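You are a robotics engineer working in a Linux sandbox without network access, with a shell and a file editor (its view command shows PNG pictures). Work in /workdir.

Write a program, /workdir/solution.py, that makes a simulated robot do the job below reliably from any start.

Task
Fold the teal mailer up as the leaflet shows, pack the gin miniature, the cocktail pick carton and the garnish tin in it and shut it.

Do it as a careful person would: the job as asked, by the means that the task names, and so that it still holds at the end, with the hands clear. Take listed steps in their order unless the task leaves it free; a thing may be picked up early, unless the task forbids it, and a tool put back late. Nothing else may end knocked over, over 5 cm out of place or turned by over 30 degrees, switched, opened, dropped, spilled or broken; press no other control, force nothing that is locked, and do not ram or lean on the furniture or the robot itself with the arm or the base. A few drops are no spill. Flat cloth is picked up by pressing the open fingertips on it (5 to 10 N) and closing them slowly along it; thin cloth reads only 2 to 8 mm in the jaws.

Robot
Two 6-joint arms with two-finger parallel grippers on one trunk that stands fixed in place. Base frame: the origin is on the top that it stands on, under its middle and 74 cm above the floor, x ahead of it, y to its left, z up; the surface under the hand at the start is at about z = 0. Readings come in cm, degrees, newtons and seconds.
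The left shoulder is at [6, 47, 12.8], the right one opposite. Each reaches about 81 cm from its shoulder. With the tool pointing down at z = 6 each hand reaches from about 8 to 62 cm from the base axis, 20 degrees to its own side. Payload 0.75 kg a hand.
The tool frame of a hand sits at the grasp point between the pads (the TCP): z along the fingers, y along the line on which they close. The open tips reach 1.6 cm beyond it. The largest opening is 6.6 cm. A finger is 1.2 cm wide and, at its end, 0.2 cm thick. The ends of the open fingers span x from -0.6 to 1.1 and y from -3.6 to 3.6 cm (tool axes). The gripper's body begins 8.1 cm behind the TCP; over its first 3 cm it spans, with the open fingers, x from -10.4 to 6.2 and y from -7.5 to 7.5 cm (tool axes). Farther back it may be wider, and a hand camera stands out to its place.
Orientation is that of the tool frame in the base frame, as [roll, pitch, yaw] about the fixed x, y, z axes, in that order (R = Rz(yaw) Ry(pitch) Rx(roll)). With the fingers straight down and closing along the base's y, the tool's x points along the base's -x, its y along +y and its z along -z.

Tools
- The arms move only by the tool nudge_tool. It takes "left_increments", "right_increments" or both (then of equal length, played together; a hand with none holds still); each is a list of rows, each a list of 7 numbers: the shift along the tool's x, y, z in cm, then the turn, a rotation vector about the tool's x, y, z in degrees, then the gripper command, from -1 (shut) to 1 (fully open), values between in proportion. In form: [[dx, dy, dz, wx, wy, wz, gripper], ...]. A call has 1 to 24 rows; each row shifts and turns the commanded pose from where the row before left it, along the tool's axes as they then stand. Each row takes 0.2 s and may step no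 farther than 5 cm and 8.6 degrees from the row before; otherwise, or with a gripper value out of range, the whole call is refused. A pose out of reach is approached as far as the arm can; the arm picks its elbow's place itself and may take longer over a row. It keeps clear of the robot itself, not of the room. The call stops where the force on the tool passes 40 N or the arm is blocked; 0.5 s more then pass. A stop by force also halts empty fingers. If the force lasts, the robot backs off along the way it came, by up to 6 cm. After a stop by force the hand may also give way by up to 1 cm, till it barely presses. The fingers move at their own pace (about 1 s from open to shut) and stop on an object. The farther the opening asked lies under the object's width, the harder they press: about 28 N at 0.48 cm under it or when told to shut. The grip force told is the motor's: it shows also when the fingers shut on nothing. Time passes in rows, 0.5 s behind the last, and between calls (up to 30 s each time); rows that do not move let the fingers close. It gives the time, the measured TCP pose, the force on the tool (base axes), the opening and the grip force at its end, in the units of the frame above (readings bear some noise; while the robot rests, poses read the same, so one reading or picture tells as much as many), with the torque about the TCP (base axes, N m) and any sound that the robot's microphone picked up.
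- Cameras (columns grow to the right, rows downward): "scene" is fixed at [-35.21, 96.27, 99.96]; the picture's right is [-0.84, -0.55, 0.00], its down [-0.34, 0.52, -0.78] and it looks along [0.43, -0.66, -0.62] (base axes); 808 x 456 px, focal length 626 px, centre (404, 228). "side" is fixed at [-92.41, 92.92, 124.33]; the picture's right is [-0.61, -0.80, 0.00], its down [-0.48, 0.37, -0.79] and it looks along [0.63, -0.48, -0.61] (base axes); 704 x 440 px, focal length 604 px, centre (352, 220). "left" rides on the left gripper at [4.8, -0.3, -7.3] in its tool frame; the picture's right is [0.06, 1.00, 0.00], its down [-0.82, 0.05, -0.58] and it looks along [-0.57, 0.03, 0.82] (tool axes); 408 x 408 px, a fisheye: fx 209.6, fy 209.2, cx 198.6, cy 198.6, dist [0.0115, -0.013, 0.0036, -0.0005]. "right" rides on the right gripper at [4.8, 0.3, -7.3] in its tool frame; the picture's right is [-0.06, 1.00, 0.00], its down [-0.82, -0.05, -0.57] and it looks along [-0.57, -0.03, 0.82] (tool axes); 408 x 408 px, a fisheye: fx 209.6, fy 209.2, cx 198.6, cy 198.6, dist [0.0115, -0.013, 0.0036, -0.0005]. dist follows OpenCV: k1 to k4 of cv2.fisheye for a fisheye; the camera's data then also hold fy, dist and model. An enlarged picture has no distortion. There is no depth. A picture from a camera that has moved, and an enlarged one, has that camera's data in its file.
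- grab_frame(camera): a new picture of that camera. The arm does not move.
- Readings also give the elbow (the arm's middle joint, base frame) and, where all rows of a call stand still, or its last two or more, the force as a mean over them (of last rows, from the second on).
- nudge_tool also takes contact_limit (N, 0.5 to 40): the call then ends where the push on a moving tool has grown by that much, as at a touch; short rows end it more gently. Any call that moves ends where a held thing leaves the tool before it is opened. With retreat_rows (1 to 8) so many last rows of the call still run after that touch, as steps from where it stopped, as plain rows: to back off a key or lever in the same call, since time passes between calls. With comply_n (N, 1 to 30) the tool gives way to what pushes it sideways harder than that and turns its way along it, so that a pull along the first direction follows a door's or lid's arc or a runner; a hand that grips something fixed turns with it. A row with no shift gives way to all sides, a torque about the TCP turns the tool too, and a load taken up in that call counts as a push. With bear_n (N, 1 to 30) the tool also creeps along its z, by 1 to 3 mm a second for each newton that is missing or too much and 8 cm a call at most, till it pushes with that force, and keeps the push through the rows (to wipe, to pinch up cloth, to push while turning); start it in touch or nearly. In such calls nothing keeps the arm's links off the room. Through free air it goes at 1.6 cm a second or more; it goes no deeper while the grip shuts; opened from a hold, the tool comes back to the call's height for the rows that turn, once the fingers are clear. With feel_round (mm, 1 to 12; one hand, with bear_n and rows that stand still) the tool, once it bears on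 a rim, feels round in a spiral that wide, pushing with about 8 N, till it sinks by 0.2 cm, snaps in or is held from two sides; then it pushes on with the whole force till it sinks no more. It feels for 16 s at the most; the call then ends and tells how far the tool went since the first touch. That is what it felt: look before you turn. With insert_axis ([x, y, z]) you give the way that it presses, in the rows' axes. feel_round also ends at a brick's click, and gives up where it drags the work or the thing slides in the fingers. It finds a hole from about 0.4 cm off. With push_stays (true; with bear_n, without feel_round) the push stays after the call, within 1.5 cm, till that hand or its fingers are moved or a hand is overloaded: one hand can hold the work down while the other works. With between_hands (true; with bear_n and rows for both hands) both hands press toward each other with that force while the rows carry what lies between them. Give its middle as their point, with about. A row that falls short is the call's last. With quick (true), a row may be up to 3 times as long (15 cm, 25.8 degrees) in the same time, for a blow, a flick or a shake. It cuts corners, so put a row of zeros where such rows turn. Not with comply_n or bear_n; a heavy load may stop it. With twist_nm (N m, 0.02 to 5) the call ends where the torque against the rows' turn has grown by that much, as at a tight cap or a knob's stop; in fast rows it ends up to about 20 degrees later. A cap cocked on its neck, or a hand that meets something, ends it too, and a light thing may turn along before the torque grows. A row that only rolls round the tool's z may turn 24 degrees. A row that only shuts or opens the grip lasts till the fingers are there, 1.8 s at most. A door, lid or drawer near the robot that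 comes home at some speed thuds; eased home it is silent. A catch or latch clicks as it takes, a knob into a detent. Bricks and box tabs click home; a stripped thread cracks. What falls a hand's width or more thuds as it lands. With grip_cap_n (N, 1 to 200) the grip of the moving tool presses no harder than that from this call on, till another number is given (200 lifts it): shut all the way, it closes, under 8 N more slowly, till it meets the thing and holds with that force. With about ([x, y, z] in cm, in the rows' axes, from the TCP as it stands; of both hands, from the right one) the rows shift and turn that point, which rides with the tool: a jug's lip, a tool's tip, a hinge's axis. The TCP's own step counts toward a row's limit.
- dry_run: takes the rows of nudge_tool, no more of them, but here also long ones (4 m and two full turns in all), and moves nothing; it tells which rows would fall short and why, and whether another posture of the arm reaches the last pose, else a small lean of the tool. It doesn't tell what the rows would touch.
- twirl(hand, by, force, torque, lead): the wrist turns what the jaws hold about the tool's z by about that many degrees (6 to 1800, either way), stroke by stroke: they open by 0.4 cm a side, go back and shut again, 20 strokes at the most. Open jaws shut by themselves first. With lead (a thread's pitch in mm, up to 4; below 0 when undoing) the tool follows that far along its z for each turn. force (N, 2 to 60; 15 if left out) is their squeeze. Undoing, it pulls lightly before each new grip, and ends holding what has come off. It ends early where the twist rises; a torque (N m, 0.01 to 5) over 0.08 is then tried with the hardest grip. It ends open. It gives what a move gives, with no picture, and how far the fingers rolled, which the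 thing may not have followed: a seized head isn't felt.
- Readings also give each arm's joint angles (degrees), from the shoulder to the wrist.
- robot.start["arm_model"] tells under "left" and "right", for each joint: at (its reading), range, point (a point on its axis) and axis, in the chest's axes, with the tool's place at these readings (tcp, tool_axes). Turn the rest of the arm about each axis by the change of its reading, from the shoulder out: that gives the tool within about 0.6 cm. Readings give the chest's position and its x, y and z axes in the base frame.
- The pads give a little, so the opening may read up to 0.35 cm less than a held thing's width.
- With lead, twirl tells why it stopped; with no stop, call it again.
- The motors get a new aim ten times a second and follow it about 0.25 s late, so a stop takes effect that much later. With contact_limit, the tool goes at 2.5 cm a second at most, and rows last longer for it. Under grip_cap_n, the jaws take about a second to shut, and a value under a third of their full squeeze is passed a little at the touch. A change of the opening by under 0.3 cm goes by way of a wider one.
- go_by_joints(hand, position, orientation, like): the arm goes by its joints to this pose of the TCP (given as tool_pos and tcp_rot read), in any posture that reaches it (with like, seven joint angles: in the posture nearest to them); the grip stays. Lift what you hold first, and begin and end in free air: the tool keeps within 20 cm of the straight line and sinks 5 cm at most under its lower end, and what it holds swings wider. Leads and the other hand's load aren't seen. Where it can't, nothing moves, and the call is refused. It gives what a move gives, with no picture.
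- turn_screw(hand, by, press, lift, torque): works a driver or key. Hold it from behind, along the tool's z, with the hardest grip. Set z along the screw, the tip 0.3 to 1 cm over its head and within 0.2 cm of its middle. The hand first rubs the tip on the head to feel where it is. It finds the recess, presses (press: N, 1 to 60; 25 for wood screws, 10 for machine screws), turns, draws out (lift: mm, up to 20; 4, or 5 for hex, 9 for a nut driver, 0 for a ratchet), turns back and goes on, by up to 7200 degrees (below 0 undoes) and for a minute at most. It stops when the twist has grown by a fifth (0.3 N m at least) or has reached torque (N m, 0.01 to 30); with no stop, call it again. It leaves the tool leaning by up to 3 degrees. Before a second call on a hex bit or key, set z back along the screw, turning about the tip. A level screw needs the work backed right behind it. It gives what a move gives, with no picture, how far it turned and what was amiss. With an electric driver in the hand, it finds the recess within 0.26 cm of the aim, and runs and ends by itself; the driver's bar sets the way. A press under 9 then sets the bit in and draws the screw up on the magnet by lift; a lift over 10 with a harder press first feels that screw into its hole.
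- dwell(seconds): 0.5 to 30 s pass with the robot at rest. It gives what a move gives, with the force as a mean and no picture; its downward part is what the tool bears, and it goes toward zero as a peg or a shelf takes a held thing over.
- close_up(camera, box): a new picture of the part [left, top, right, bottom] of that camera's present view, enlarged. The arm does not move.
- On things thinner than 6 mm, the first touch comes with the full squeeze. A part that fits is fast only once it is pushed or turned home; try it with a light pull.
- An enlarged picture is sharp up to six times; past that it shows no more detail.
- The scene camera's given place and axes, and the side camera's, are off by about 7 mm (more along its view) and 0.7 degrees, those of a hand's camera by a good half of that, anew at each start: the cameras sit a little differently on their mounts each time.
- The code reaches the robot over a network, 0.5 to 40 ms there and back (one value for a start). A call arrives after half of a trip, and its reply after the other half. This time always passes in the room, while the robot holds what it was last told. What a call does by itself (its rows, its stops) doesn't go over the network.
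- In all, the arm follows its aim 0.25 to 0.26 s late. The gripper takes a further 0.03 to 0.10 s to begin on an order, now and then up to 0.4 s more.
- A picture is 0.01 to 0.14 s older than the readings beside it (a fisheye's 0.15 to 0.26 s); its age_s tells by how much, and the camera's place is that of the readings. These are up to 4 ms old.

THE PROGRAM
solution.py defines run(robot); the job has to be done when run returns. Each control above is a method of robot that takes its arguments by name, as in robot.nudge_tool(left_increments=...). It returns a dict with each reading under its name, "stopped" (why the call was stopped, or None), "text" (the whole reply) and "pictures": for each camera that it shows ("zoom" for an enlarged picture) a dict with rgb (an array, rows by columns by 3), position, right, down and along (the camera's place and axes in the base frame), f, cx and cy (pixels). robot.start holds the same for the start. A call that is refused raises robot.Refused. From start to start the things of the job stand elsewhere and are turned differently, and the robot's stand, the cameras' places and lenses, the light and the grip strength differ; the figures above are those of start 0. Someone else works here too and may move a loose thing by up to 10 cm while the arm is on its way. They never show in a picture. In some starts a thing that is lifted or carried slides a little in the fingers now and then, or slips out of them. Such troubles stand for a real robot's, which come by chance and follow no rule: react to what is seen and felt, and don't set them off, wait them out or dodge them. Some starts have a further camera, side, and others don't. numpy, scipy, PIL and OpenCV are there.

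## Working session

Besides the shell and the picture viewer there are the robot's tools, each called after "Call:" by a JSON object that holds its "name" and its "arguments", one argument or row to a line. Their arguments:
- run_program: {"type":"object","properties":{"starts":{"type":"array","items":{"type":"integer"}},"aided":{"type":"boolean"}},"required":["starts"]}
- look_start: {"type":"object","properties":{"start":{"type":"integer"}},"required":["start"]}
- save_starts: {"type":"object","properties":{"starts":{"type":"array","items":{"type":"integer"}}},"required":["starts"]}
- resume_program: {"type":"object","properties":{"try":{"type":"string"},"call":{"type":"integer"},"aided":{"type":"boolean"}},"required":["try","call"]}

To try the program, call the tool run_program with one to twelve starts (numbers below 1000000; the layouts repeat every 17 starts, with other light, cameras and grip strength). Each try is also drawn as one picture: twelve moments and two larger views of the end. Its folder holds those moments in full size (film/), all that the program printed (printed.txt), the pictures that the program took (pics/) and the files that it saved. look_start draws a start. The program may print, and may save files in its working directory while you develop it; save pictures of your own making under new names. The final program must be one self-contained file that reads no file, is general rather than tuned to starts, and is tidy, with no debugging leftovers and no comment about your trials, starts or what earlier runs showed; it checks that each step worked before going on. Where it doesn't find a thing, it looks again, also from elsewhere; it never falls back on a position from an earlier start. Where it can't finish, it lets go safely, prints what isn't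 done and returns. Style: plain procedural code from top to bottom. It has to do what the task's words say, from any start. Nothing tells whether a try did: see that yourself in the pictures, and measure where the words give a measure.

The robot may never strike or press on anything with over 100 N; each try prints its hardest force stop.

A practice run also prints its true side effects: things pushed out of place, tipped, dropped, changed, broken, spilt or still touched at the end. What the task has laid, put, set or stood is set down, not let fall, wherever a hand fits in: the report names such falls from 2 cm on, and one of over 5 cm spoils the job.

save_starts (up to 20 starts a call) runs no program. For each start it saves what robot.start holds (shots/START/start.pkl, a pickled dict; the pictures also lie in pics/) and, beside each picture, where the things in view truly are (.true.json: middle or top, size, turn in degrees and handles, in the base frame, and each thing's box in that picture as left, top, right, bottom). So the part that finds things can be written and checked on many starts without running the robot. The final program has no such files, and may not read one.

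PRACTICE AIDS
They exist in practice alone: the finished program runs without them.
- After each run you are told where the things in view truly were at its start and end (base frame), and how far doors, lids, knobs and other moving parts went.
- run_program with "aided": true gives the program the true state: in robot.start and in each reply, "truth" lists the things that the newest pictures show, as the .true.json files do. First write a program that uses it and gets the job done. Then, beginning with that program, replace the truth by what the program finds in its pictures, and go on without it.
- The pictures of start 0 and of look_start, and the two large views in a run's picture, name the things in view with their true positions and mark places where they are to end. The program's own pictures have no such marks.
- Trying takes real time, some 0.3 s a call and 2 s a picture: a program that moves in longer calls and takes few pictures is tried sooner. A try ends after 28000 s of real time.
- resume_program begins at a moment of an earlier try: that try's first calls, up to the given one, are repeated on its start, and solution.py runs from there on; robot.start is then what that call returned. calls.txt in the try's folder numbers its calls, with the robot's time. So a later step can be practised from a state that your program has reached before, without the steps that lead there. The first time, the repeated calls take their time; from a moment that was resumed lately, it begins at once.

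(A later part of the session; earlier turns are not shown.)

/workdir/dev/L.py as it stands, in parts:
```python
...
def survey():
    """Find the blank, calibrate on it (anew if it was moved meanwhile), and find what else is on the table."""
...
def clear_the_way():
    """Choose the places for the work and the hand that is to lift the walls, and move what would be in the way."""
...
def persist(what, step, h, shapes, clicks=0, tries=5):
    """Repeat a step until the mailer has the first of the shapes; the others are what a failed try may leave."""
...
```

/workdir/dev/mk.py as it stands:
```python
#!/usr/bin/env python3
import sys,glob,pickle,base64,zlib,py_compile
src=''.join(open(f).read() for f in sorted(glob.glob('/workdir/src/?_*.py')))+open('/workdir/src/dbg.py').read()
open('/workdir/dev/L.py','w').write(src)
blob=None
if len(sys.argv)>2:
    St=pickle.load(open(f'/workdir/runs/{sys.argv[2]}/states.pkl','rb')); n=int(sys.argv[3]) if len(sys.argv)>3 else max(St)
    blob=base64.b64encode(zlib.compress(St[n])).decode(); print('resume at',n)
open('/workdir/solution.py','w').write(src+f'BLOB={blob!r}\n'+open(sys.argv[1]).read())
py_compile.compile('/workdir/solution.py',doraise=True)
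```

View /workdir/pics/ends.png

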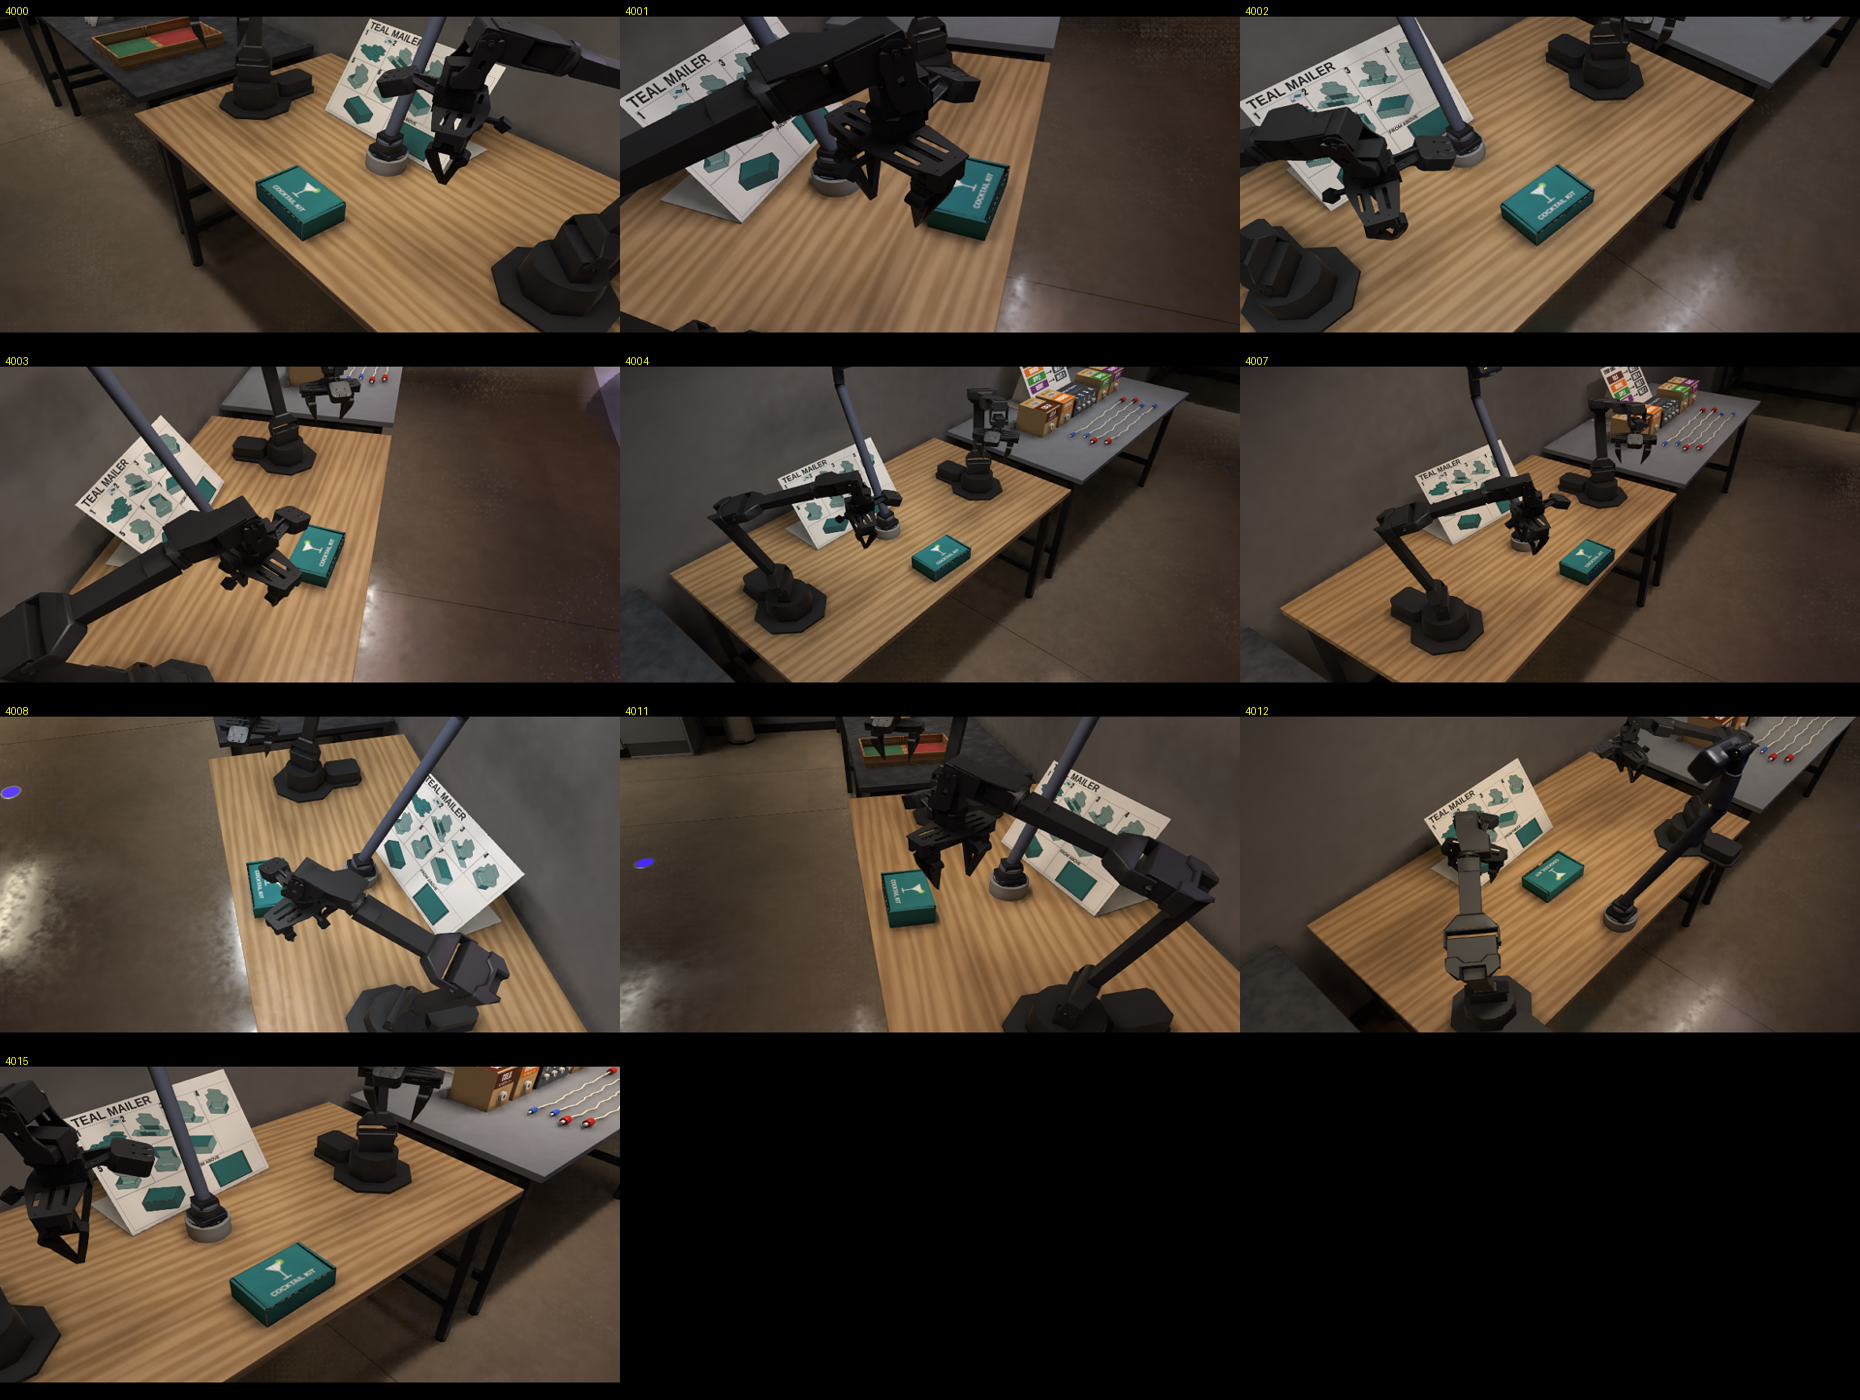

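```bash
cd /workdir; cat > dev/contents.py <<'EOF'
import sys,glob,cv2,numpy as np
from PIL import Image, ImageDraw
ds=sorted(glob.glob('/workdir/runs/%s*'%sys.argv[1]))
W=Image.new('RGB',(4*408,408*((len(ds)+3)//4)))
for i,d in enumerate(ds):
    fs=sorted((f for f in glob.glob(d+'/pics/*.png') if 'left' in f or 'right' in f),key=lambda f:int(f.split('/')[-1].split('_')[0]))[-22:]
    best=(-1,None)
    for f in fs:
        im=np.array(Image.open(f).convert('RGB')); h,s,v=cv2.cvtColor(im.astype(np.float32)/255,cv2.COLOR_RGB2HSV).transpose(2,0,1)
        ok=(s>0.3)&(v>0.15); teal=(ok&(h>165)&(h<205)).astype(np.uint8)
        if teal.sum()<500: continue
        m=np.zeros_like(teal); cs=max(cv2.findContours(cv2.morphologyEx(teal,cv2.MORPH_CLOSE,np.ones((9,9),np.uint8)),0,1)[0],key=cv2.contourArea); cv2.fillConvexPoly(m,cv2.convexHull(cs),1); ok&=m>0
        sc=min((ok&((h>340)|(h<12))).sum(),(ok&(h>44)&(h<70)&(s>.55)).sum(),(ok&(h>80)&(h<155)).sum())
        if sc>best[0]: best=(sc,f)
    im=Image.open(best[1]).convert('RGB').resize((408,408)); ImageDraw.Draw(im).text((5,5),d[-4:]+' '+best[1].split('/')[-1],fill='yellow'); W.paste(im,(i%4*408,i//4*408))
W.save('/workdir/pics/contents.png')
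EOF
python3 dev/contents.py 078; cat runs/078_start4003/printed.txt; grep -n -i "stop" runs/078_start4003/calls.txt runs/078_start4012/calls.txt | head; ls runs/078_start4003/pics | grep png | sort -n | tr '\n' ' ' | cut -c1-900
```

```text
The mailer is folded, packed and shut.
000_left.png 000_right.png 000_scene.png 000_side.png 002_left.png 003_right.png 004_scene.png 005_scene.png 008_left.png 012_left.png 015_left.png 019_left.png 023_left.png 028_right.png 032_right.png 036_right.png 040_right.png 043_right.png 046_scene.png 047_side.png 048_scene.png 051_left.png 052_right.png 053_scene.png 054_side.png 057_right.png 059_right.png 071_right.png 094_left.png 108_left.png 122_left.png 135_left.png 149_left.png 150_right.png 154_left.png 155_scene.png 156_side.png 170_left.png 178_left.png 179_scene.png 180_side.png 185_left.png 195_right.png 230_left.png 231_scene.png 232_side.png 237_right.png 238_left.png 239_scene.png 240_side.png 247_left.png 255_left.png 256_scene.png 257_side.png 261_left.png 270_left.png 271_scene.png 272_side.png 280_left.png 291_right.png 298_right.png 299_scene.png 300_side.png 304_right.png 313_right.png 314_scene.png 315_side.p
```

View /workdir/pics/contents.png

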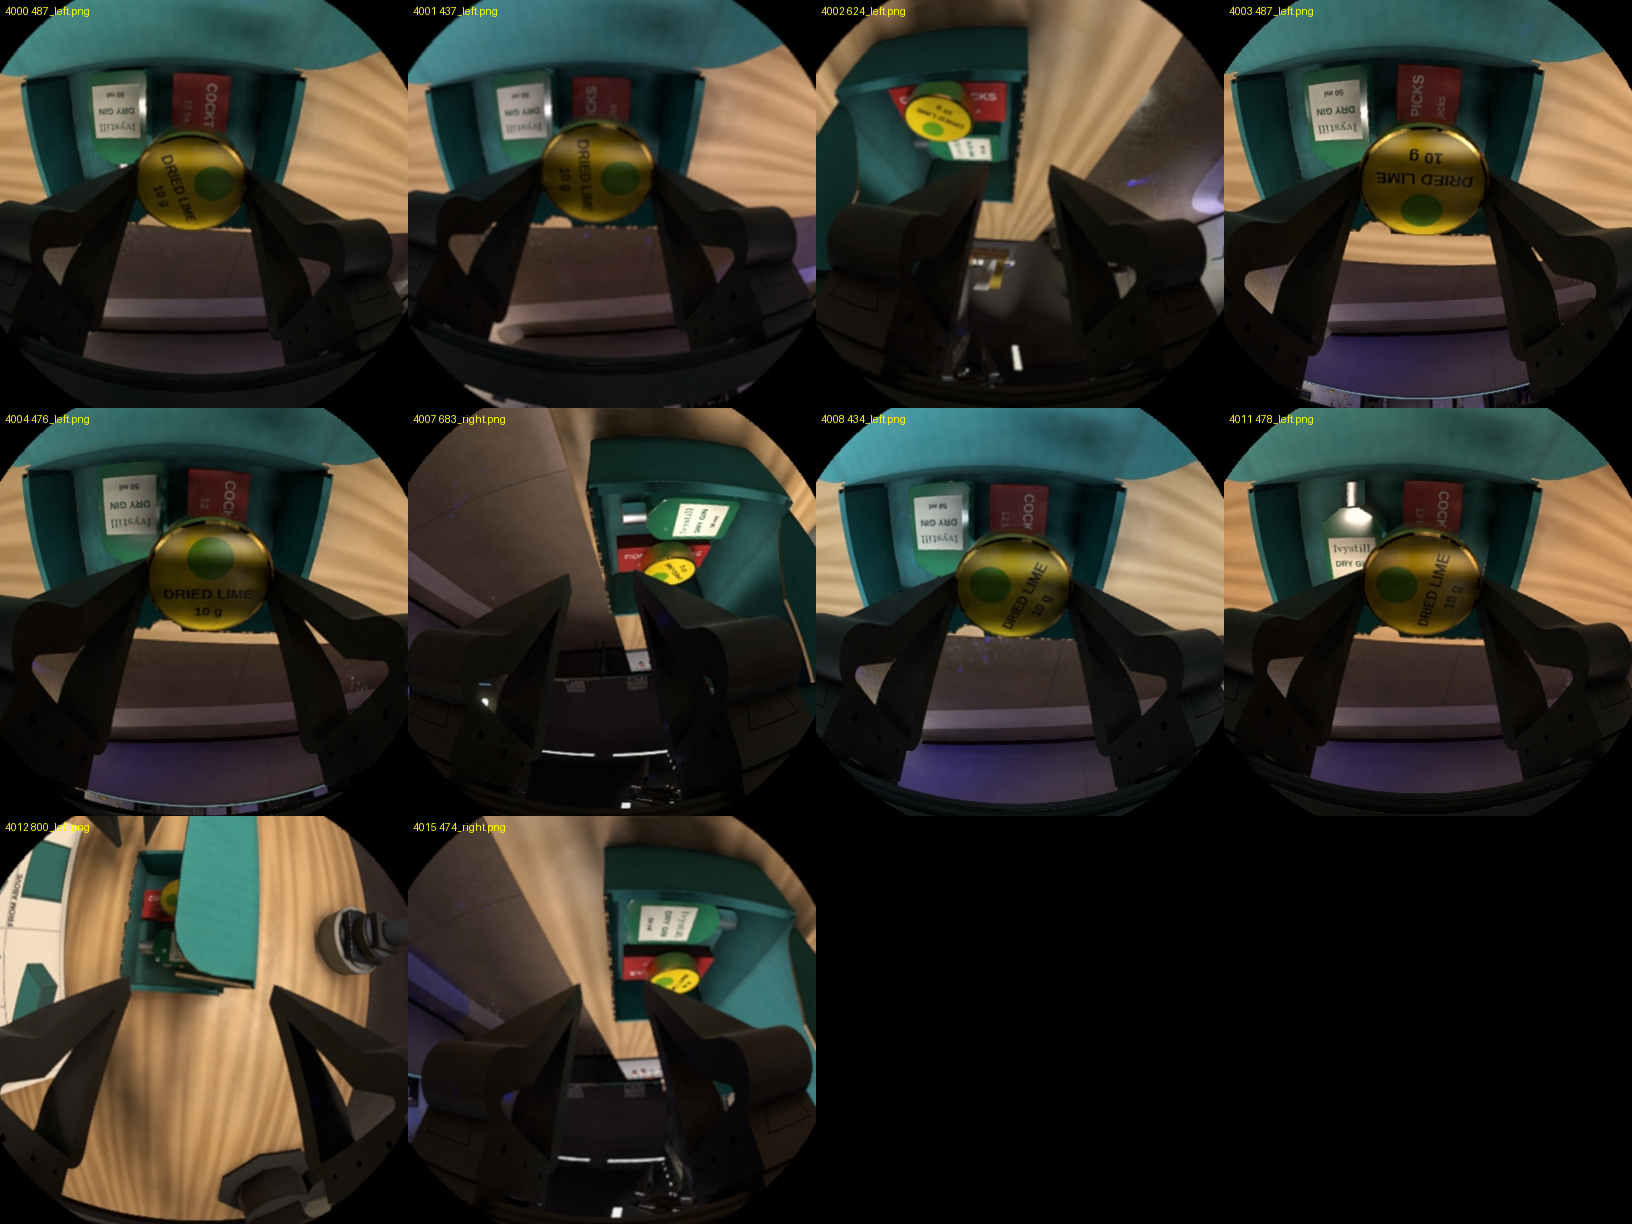

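```bash
cd /workdir; ls runs/078_start4012/pics | grep png | sort -n | sed 's/.png//' | tr '\n' ' '; echo; ls runs/078_start4004/pics | grep png | sort -n | tail -22| sed 's/.png//' | tr '\n' ' '; echo; sed -n 100,140p runs/078_start4003/calls.txt | tr '\n' ';'; python3 - <<'EOF'
from PIL import Image, ImageDraw
import glob
fs=sorted(glob.glob('/workdir/runs/078_start4004/pics/*.png'),key=lambda f:int(f.split('/')[-1].split('_')[0]))
fs=[f for f in fs if int(f.split('/')[-1].split('_')[0])>476 and ('left' in f or 'right' in f)][:3]
fs+=['/workdir/runs/078_start4003/pics/%s.png'%n for n in('108_left','122_left','135_left','149_left','150_right')]
W=Image.new('RGB',(4*408,816))
for i,f in enumerate(fs):
    im=Image.open(f).convert('RGB').resize((408,408)); ImageDraw.Draw(im).text((5,5),f[-28:],fill='yellow'); W.paste(im,(i%4*408,i//4*408))
W.save('/workdir/pics/m.png')
EOF
```

```text
000_left 000_right 000_scene 000_side 002_left 003_right 004_scene 005_scene 008_left 012_left 016_left 020_left 024_left 029_right 033_right 036_right 040_right 043_right 046_scene 047_side 048_scene 051_left 052_right 053_scene 054_side 076_right 092_right 105_right 118_right 131_right 144_right 157_right 169_right 182_right 194_right 208_right 225_right 243_right 256_right 270_right 284_right 301_right 314_right 326_right 340_right 353_right 365_right 371_right 381_left 382_right 387_right 388_scene 389_side 394_left 395_right 405_right 414_right 415_scene 416_side 428_right 436_right 437_scene 438_side 443_left 476_right 477_scene 478_side 483_left 491_right 499_right 500_scene 501_side 505_right 513_right 514_scene 515_side 523_right 531_left 539_left 540_scene 541_side 545_left 553_left 554_scene 555_side 558_left 570_left 571_scene 572_side 575_left 587_left 588_scene 589_side 597_left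 606_right 618_right 619_scene 620_side 623_right 635_right 636_scene 637_side 646_left 649_left 656_right 660_left 667_left 671_right 674_right 681_left 685_right 686_left 687_scene 688_side 694_right 695_left 696_scene 697_side 701_right 703_right 709_left 710_right 711_scene 712_side 716_right 717_left 718_scene 719_side 725_right 726_left 727_scene 728_side 733_right 763_left 764_scene 765_side 772_right 781_left 782_right 783_scene 784_side 800_left 801_scene 802_side 807_left 810_left 815_left 821_left 841_right 842_scene 843_side 
452_left 462_left 465_left 472_right 476_left 484_left 489_right 520_left 521_scene 522_side 529_right 538_left 555_left 556_scene 557_side 562_left 565_left 570_left 576_left 596_right 597_scene 598_side 
100 156.0 s nudge_tool;101 156.7 s nudge_tool;102 156.7 s grab_frame;103 162.3 s nudge_tool;104 163.4 s nudge_tool;105 166.9 s nudge_tool;106 167.8 s nudge_tool;107 168.5 s nudge_tool;108 169.6 s nudge_tool;109 170.7 s nudge_tool;110 171.7 s nudge_tool;111 174.8 s nudge_tool;112 175.6 s nudge_tool;113 175.6 s grab_frame;114 176.5 s nudge_tool;115 177.2 s nudge_tool;116 178.0 s nudge_tool;117 180.5 s nudge_tool;118 182.8 s nudge_tool;119 183.7 s nudge_tool;120 184.8 s nudge_tool;121 185.7 s nudge_tool;122 186.6 s nudge_tool;123 189.9 s nudge_tool;124 194.2 s nudge_tool;125 194.2 s grab_frame;126 194.2 s grab_frame;127 199.8 s nudge_tool;128 200.9 s nudge_tool;129 201.6 s nudge_tool;130 201.6 s grab_frame;131 201.7 s grab_frame;132 201.7 s grab_frame;133 207.4 s nudge_tool;134 208.5 s nudge_tool;135 212.3 s nudge_tool;136 213.2 s nudge_tool;137 214.0 s nudge_tool;138 215.1 s nudge_tool;139 216.2 s nudge_tool;140 217.1 s nudge_tool;
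```

View /workdir/pics/m.png

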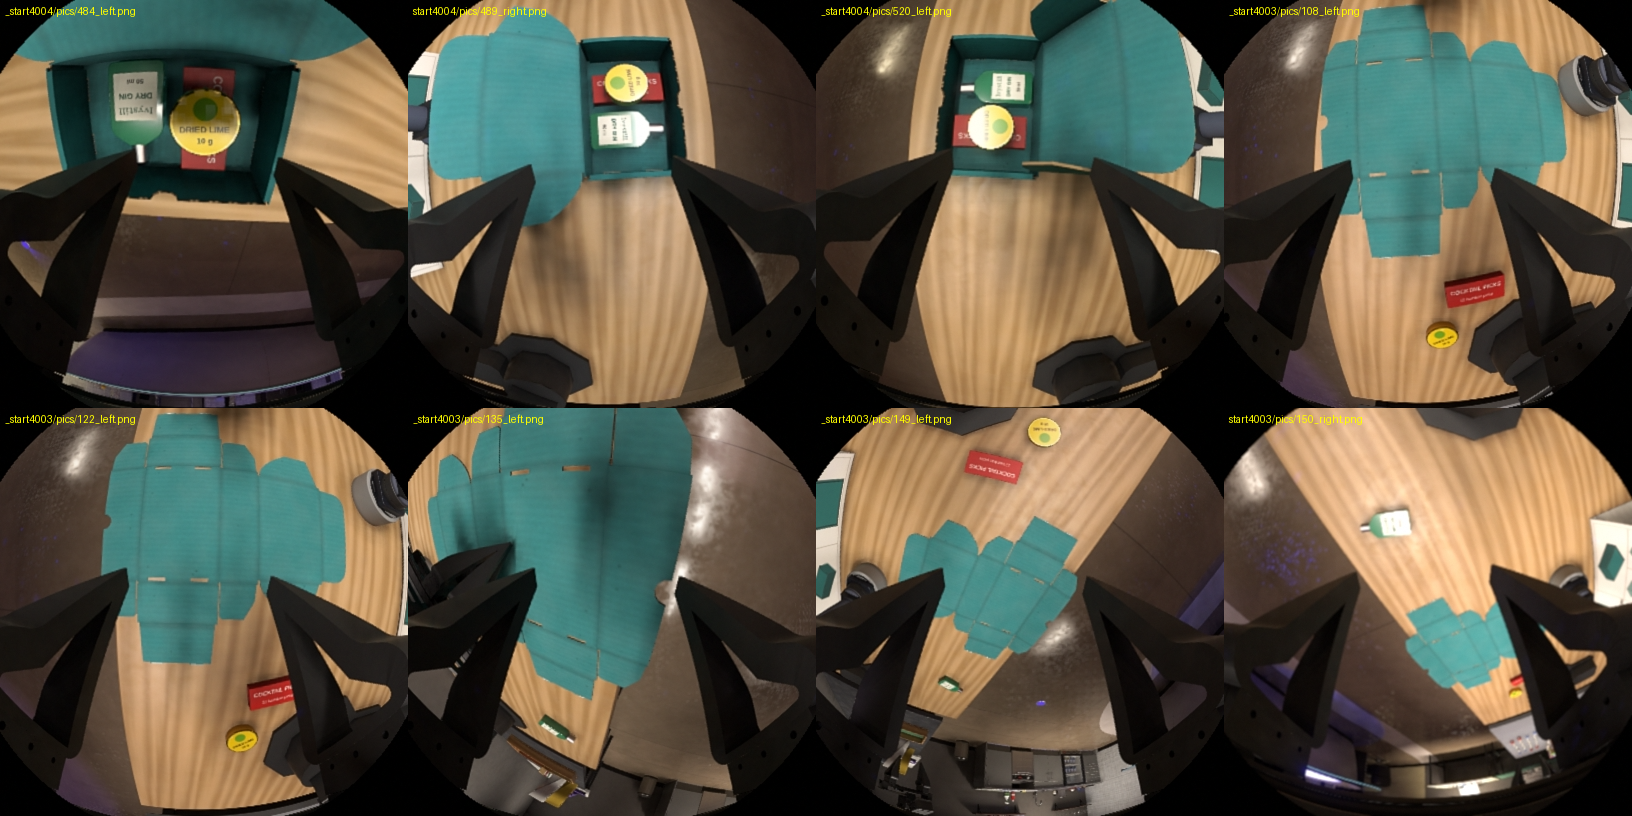

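```bash
cd /workdir; cat > dev/x2.py <<'EOF'
def main():
    survey()
    a=clear_the_way()
    persist("the front wall", lift_front_edge, a, [{"front": 22}, {"front": 0}], tries=8)
EOF
python3 dev/mk.py dev/x2.py
```

```text
(no output)
```

Call:
{"name": "run_program", "arguments": {
  "starts": [4003,4012],
  "aided": true
}}

```text
start 4003: the program ran to its end; ended at 234 s after 150 calls; force stops 0; side effects: none; picture: runs/079_start4003/film.png
truly, at the start (base frame, cm): teal mailer middle [18.0, 5.7, 0.1], turned 113.0 degrees; gin miniature middle [32.2, -26.7, 1.0], turned -173.0 degrees; teal mailer inside top [17.7, 5.5, 0.2], turned 113.0 degrees; cocktail pick carton middle [17.8, 33.8, 0.9], turned -169.0 degrees; garnish tin middle [22.1, 43.2, 0.9], turned -150.0 degrees; teal mailer right front ear middle [21.2, 18.5, 0.1], turned to -0.0 degrees (shut 90.0, open 0.0); teal mailer right inner wall middle [11.4, 21.4, 0.1], turned to 0.0 degrees (shut 90.0, open 0.0); teal mailer right wall top middle [12.6, 18.8, 0.1], turned to 0.0 degrees (shut 90.0, open 0.0); teal mailer right outer wall middle [13.7, 16.1, 0.1], turned to -0.0 degrees (shut 90.0, open 0.0); teal mailer left inner wall middle [24.7, -10.1, 0.1], turned to 0.0 degrees (shut 90.0, open 0.0)
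truly, at the end (base frame, cm): teal mailer middle [33.5, 9.3, 0.1], turned 90.0 degrees; gin miniature middle [31.5, -30.6, 1.0], turned -112.0 degrees; teal mailer inside top [33.1, 9.3, 0.2], turned 90.0 degrees; cocktail pick carton middle [17.8, 33.8, 0.9], turned -169.0 degrees; garnish tin middle [22.1, 43.2, 0.9], turned -150.0 degrees; teal mailer back wall middle [25.5, 9.3, 0.1], turned to 0.0 degrees (shut 90.0, open 0.0); teal mailer right back ear middle [25.6, 19.9, 0.1], turned to 0.1 degrees (shut 90.0, open 0.0); teal mailer right outer wall middle [33.5, 20.6, 0.1], turned to 0.1 degrees (shut 90.0, open 0.0); teal mailer lid middle [17.6, 9.3, 0.1], turned to -0.0 degrees (shut 90.0, open 0.0); teal mailer front wall middle [41.5, 9.3, 0.8], turned to 15.3 degrees (shut 90.0, open 0.0); teal mailer left back ear middle [25.7, -1.4, 0.1], turned to 0.1 degrees (shut 90.0, open 0.0); teal mailer left outer wall middle [33.6, -2.0, 0.1], turned to 0.0 degrees (shut 90.0, open 0.0); teal mailer right wall top middle [33.5, 23.5, 0.1], turned to -0.1 degrees (shut 90.0, open 0.0); teal mailer right lid wing middle [17.4, 19.0, 0.1], turned to 0.1 degrees (shut 90.0, open 0.0); teal mailer right front ear middle [41.3, 20.0, 0.8], turned to -0.0 degrees (shut 90.0, open 0.0); teal mailer left lid wing middle [17.4, -0.5, 0.1], turned to 0.1 degrees (shut 90.0, open 0.0)
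truly, parts that move: teal mailer right front ear turns from 90 (shut) to 0 (open) degrees: -0 at the start, -0 to -0 on the way, -0 at the end; teal mailer right inner wall turns from 90 (shut) to 0 (open) degrees: 0 at the start, 0 to 0.2 on the way, 0.1 at the end; teal mailer right wall top turns from 90 (shut) to 0 (open) degrees: 0 at the start, -0.2 to 0 on the way, -0.1 at the end; teal mailer right outer wall turns from 90 (shut) to 0 (open) degrees: -0 at the start, -0.1 to 0.1 on the way, 0.1 at the end; teal mailer left inner wall turns from 90 (shut) to 0 (open) degrees: 0 at the start, 0 to 0.4 on the way, 0.2 at the end; teal mailer front wall turns from 90 (shut) to 0 (open) degrees: 0 at the start, 0 to 15.3 on the way, 15.3 at the end; teal mailer left wall top turns from 90 (shut) to 0 (open) degrees: 0 at the start, -0.3 to 0 on the way, -0.1 at the end; teal mailer left back ear turns from 90 (shut) to 0 (open) degrees: 0 at the start, 0 to 0.1 on the way, 0.1 at the end

start 4012: the program ran to its end; ended at 420 s after 244 calls; force stops 0; side effects: none; picture: runs/079_start4012/film.png
truly, at the start (base frame, cm): teal mailer middle [15.7, -13.0, 0.1], turned -91.0 degrees; gin miniature middle [1.9, 22.0, 1.0], turned -172.0 degrees; teal mailer inside top [16.1, -13.0, 0.2], turned -91.0 degrees; cocktail pick carton middle [25.9, -45.3, 0.9], turned -161.0 degrees; garnish tin middle [25.8, -33.7, 0.9], turned -36.0 degrees; teal mailer right inner wall middle [15.4, -30.1, 0.1], turned to 0.0 degrees (shut 90.0, open 0.0); teal mailer right wall top middle [15.5, -27.3, 0.1], turned to 0.0 degrees (shut 90.0, open 0.0); teal mailer right back ear middle [23.4, -23.8, 0.1], turned to 0.0 degrees (shut 90.0, open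 0.0); teal mailer right outer wall middle [15.5, -24.3, 0.1], turned to -0.0 degrees (shut 90.0, open 0.0); teal mailer right lid wing middle [31.7, -23.0, 0.1], turned to 0.0 degrees (shut 90.0, open 0.0); teal mailer right front ear middle [7.6, -23.6, 0.1], turned to -0.0 degrees (shut 90.0, open 0.0); teal mailer back wall middle [23.7, -13.1, 0.1], turned to -0.0 degrees (shut 90.0, open 0.0); teal mailer lid middle [31.7, -13.2, 0.1], turned to -0.0 degrees (shut 90.0, open 0.0); teal mailer tuck flap middle [39.3, -13.4, 0.1], turned to -0.0 degrees (shut 90.0, open 0.0); teal mailer front wall middle [7.7, -12.9, 0.1], turned to 0.0 degrees (shut 90.0, open 0.0); teal mailer left lid wing middle [32.0, -3.5, 0.1], turned to 0.0 degrees (shut 90.0, open 0.0)
truly, at the end (base frame, cm): teal mailer middle [23.8, -3.4, 0.1], turned 89.0 degrees; gin miniature middle [1.9, 22.0, 1.0], turned -172.0 degrees; teal mailer inside top [23.4, -3.4, 0.2], turned 89.0 degrees; cocktail pick carton middle [25.9, -45.3, 0.9], turned -161.0 degrees; garnish tin middle [25.8, -33.7, 0.9], turned -36.0 degrees; teal mailer back wall middle [15.7, -3.3, 0.1], turned to 0.0 degrees (shut 90.0, open 0.0); teal mailer left back ear middle [15.8, -14.0, 0.1], turned to 0.2 degrees (shut 90.0, open 0.0); teal mailer left outer wall middle [23.6, -14.7, 0.1], turned to 0.0 degrees (shut 90.0, open 0.0); teal mailer front wall middle [31.6, -3.5, 1.0], turned to 19.1 degrees (shut 90.0, open 0.0); teal mailer lid middle [7.8, -3.2, 0.1], turned to -0.0 degrees (shut 90.0, open 0.0); teal mailer right back ear middle [16.0, 7.3, 0.1], turned to 0.3 degrees (shut 90.0, open 0.0); teal mailer left wall top middle [23.6, -17.6, 0.1], turned to -0.1 degrees (shut 90.0, open 0.0); teal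 mailer right outer wall middle [23.9, 7.9, 0.1], turned to 0.1 degrees (shut 90.0, open 0.0); teal mailer left lid wing middle [7.5, -13.0, 0.1], turned to 0.1 degrees (shut 90.0, open 0.0); teal mailer left front ear middle [31.4, -14.2, 0.9], turned to 0.2 degrees (shut 90.0, open 0.0); teal mailer left inner wall middle [23.6, -20.5, 0.1], turned to 0.2 degrees (shut 90.0, open 0.0)
truly, parts that move: teal mailer right inner wall turns from 90 (shut) to 0 (open) degrees: 0 at the start, 0 to 0.4 on the way, 0.2 at the end; teal mailer right wall top turns from 90 (shut) to 0 (open) degrees: 0 at the start, -0.3 to 0.5 on the way, -0.2 at the end; teal mailer right back ear turns from 90 (shut) to 0 (open) degrees: 0 at the start, -0.1 to 0.3 on the way, 0.3 at the end; teal mailer right outer wall turns from 90 (shut) to 0 (open) degrees: -0 at the start, -0.1 to 0.1 on the way, 0.1 at the end; teal mailer right lid wing turns from 90 (shut) to 0 (open) degrees: 0 at the start, 0 to 0.2 on the way, 0.2 at the end; teal mailer right front ear turns from 90 (shut) to 0 (open) degrees: -0 at the start, -0 to 0.2 on the way, 0.1 at the end; teal mailer back wall turns from 90 (shut) to 0 (open) degrees: -0 at the start, -0.2 to -0 on the way, 0 at the end; teal mailer lid turns from 90 (shut) to 0 (open) degrees: -0 at the start, -0 to 0.1 on the way, -0 at the end
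```

```bash
cd /workdir; cp solution_078.bak solution.py; for s in 4003 4012; do echo == $s; grep -v "felt\|doubt" runs/079_start$s/log.txt | cut -c1-190 | tail -n +8; done
```

```text
== 4003
  gin 0.79 [ 32.8 -26.2 277.6] [32.2, -26.7, 1.0]
  gin 0.8 [ 32.8  -25.99 278.  ] [32.2, -26.7, 1.0]
  carry 0 51
  gin 0.84 [ 32.15 -30.   338.48] [31.5, -30.6, 1.0]
STEP the front wall left 64
slid [29.9   9.59 97.45]  M[29.9, 8.9, 0.1]y97t0
  STOP 87 row 2 (left hand): the force on the tool changed by as much as was asked; 
slid [31.11  9.79 95.76]  M[31.1, 9.1, 0.1]y95t0
  STOP 98 row 1 (left hand): the force on the tool changed by as much as was asked; 
slid [31.34  9.75 94.92]  M[31.4, 9.1, 0.1]y95t0
  STOP 110 row 2 (left hand): the force on the tool changed by as much as was asked; 
slid [33.06 10.02 91.96]  M[33.0, 9.3, 0.1]y92t0
slid [33.59  9.95 90.09]  M[33.6, 9.4, 0.1]y90t0
  hook (67, 1) [ 2.92 -9.79  0.49] F=13 B=2 M[33.6, 9.4, 0.3]y90t2
  peel (67, 1) F=15 M[33.6, 9.4, 0.1]y90t0
  shapes [-1]
check ok #150 t=234 F=15 M[33.5, 9.3, 0.1]y90t0
== 4012
plan left (array([24.,  4., 90.]), array([32., -8., 95.]), array([26.,  0., 90.])) [2 2 2]
plan right (array([24., -4., 90.]), array([ 32.,  -6., 100.]), array([26.,  0., 90.])) [2 2 2]
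lifter right [24. -4. 90.] [ 32.  -6. 100.] [26.  0. 90.] []
STEP the front wall right 46
slid [ 12.99  -2.29 -90.58]  M[12.8, -1.9, 0.1]y-91t0
  STOP 70 row 2 (left hand): the force on the tool changed by as much as was asked; 
slid [ 13.22  -1.7  -96.92]  M[13.0, -1.3, 0.1]y-97t0
  STOP 81 row 2 (right hand): the force on the tool changed by as much as was asked;
slid [  13.46   -1.23 -100.31]  M[13.2, -0.9, 0.1]y-101t0
  STOP 92 row 2 (right hand): the force on the tool changed by as much as was asked;
slid [  13.55   -1.14 -101.84]  M[13.4, -0.6, 0.1]y-102t0
  STOP 104 row 2 (right hand): the force on the tool changed by as much as was asked;
slid [  13.97   -0.21 -109.88]  M[13.7, 0.1, 0.1]y-110t0
slid [  15.45    1.69 -143.57]  M[15.2, 2.2, 0.1]y-144t0
slid [ 17.72   2.8  184.96]  M[17.6, 3.2, 0.1]y-176t0
slid [ 19.82   2.65 160.15]  M[19.7, 3.0, 0.1]y160t0
  STOP 168 row 2 (right hand): the force on the tool changed by as much as was asked;
slid [ 22.34   0.97 128.91]  M[22.2, 1.3, 0.1]y128t0
  STOP 181 row 2 (left hand): the force on the tool changed by as much as was asked; 
slid [ 22.44  -0.16 115.  ]  M[22.4, 0.2, 0.1]y114t0
  STOP 193 row 2 (left hand): the force on the tool changed by as much as was asked; 
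slid [ 23.14  -0.82 107.41]  M[23.0, -0.4, 0.1]y107t0
slid [23.24 -2.02 94.29]  M[23.1, -1.6, 0.1]y94t0
slid [24.01 -3.8  90.24]  M[23.9, -3.4, 0.1]y90t0
  hook (np.int64(62), -1) [ -3.16 -10.46   0.96] F=10 M[23.8, -3.5, 0.1]y89t0
  peel (np.int64(62), -1) F=19 M[23.8, -3.5, 0.1]y89t0
  shapes [-3]
check ok #244 t=419 F=19 M[23.8, -3.4, 0.1]y89t0
```

```bash
cd /workdir && cmp solution.py solution_078.bak && echo same && wc -l solution.py && ls runs | tail -5
```

```text
same
2207 solution.py
078_start4011
078_start4012
078_start4015
079_start4003
079_start4012
```

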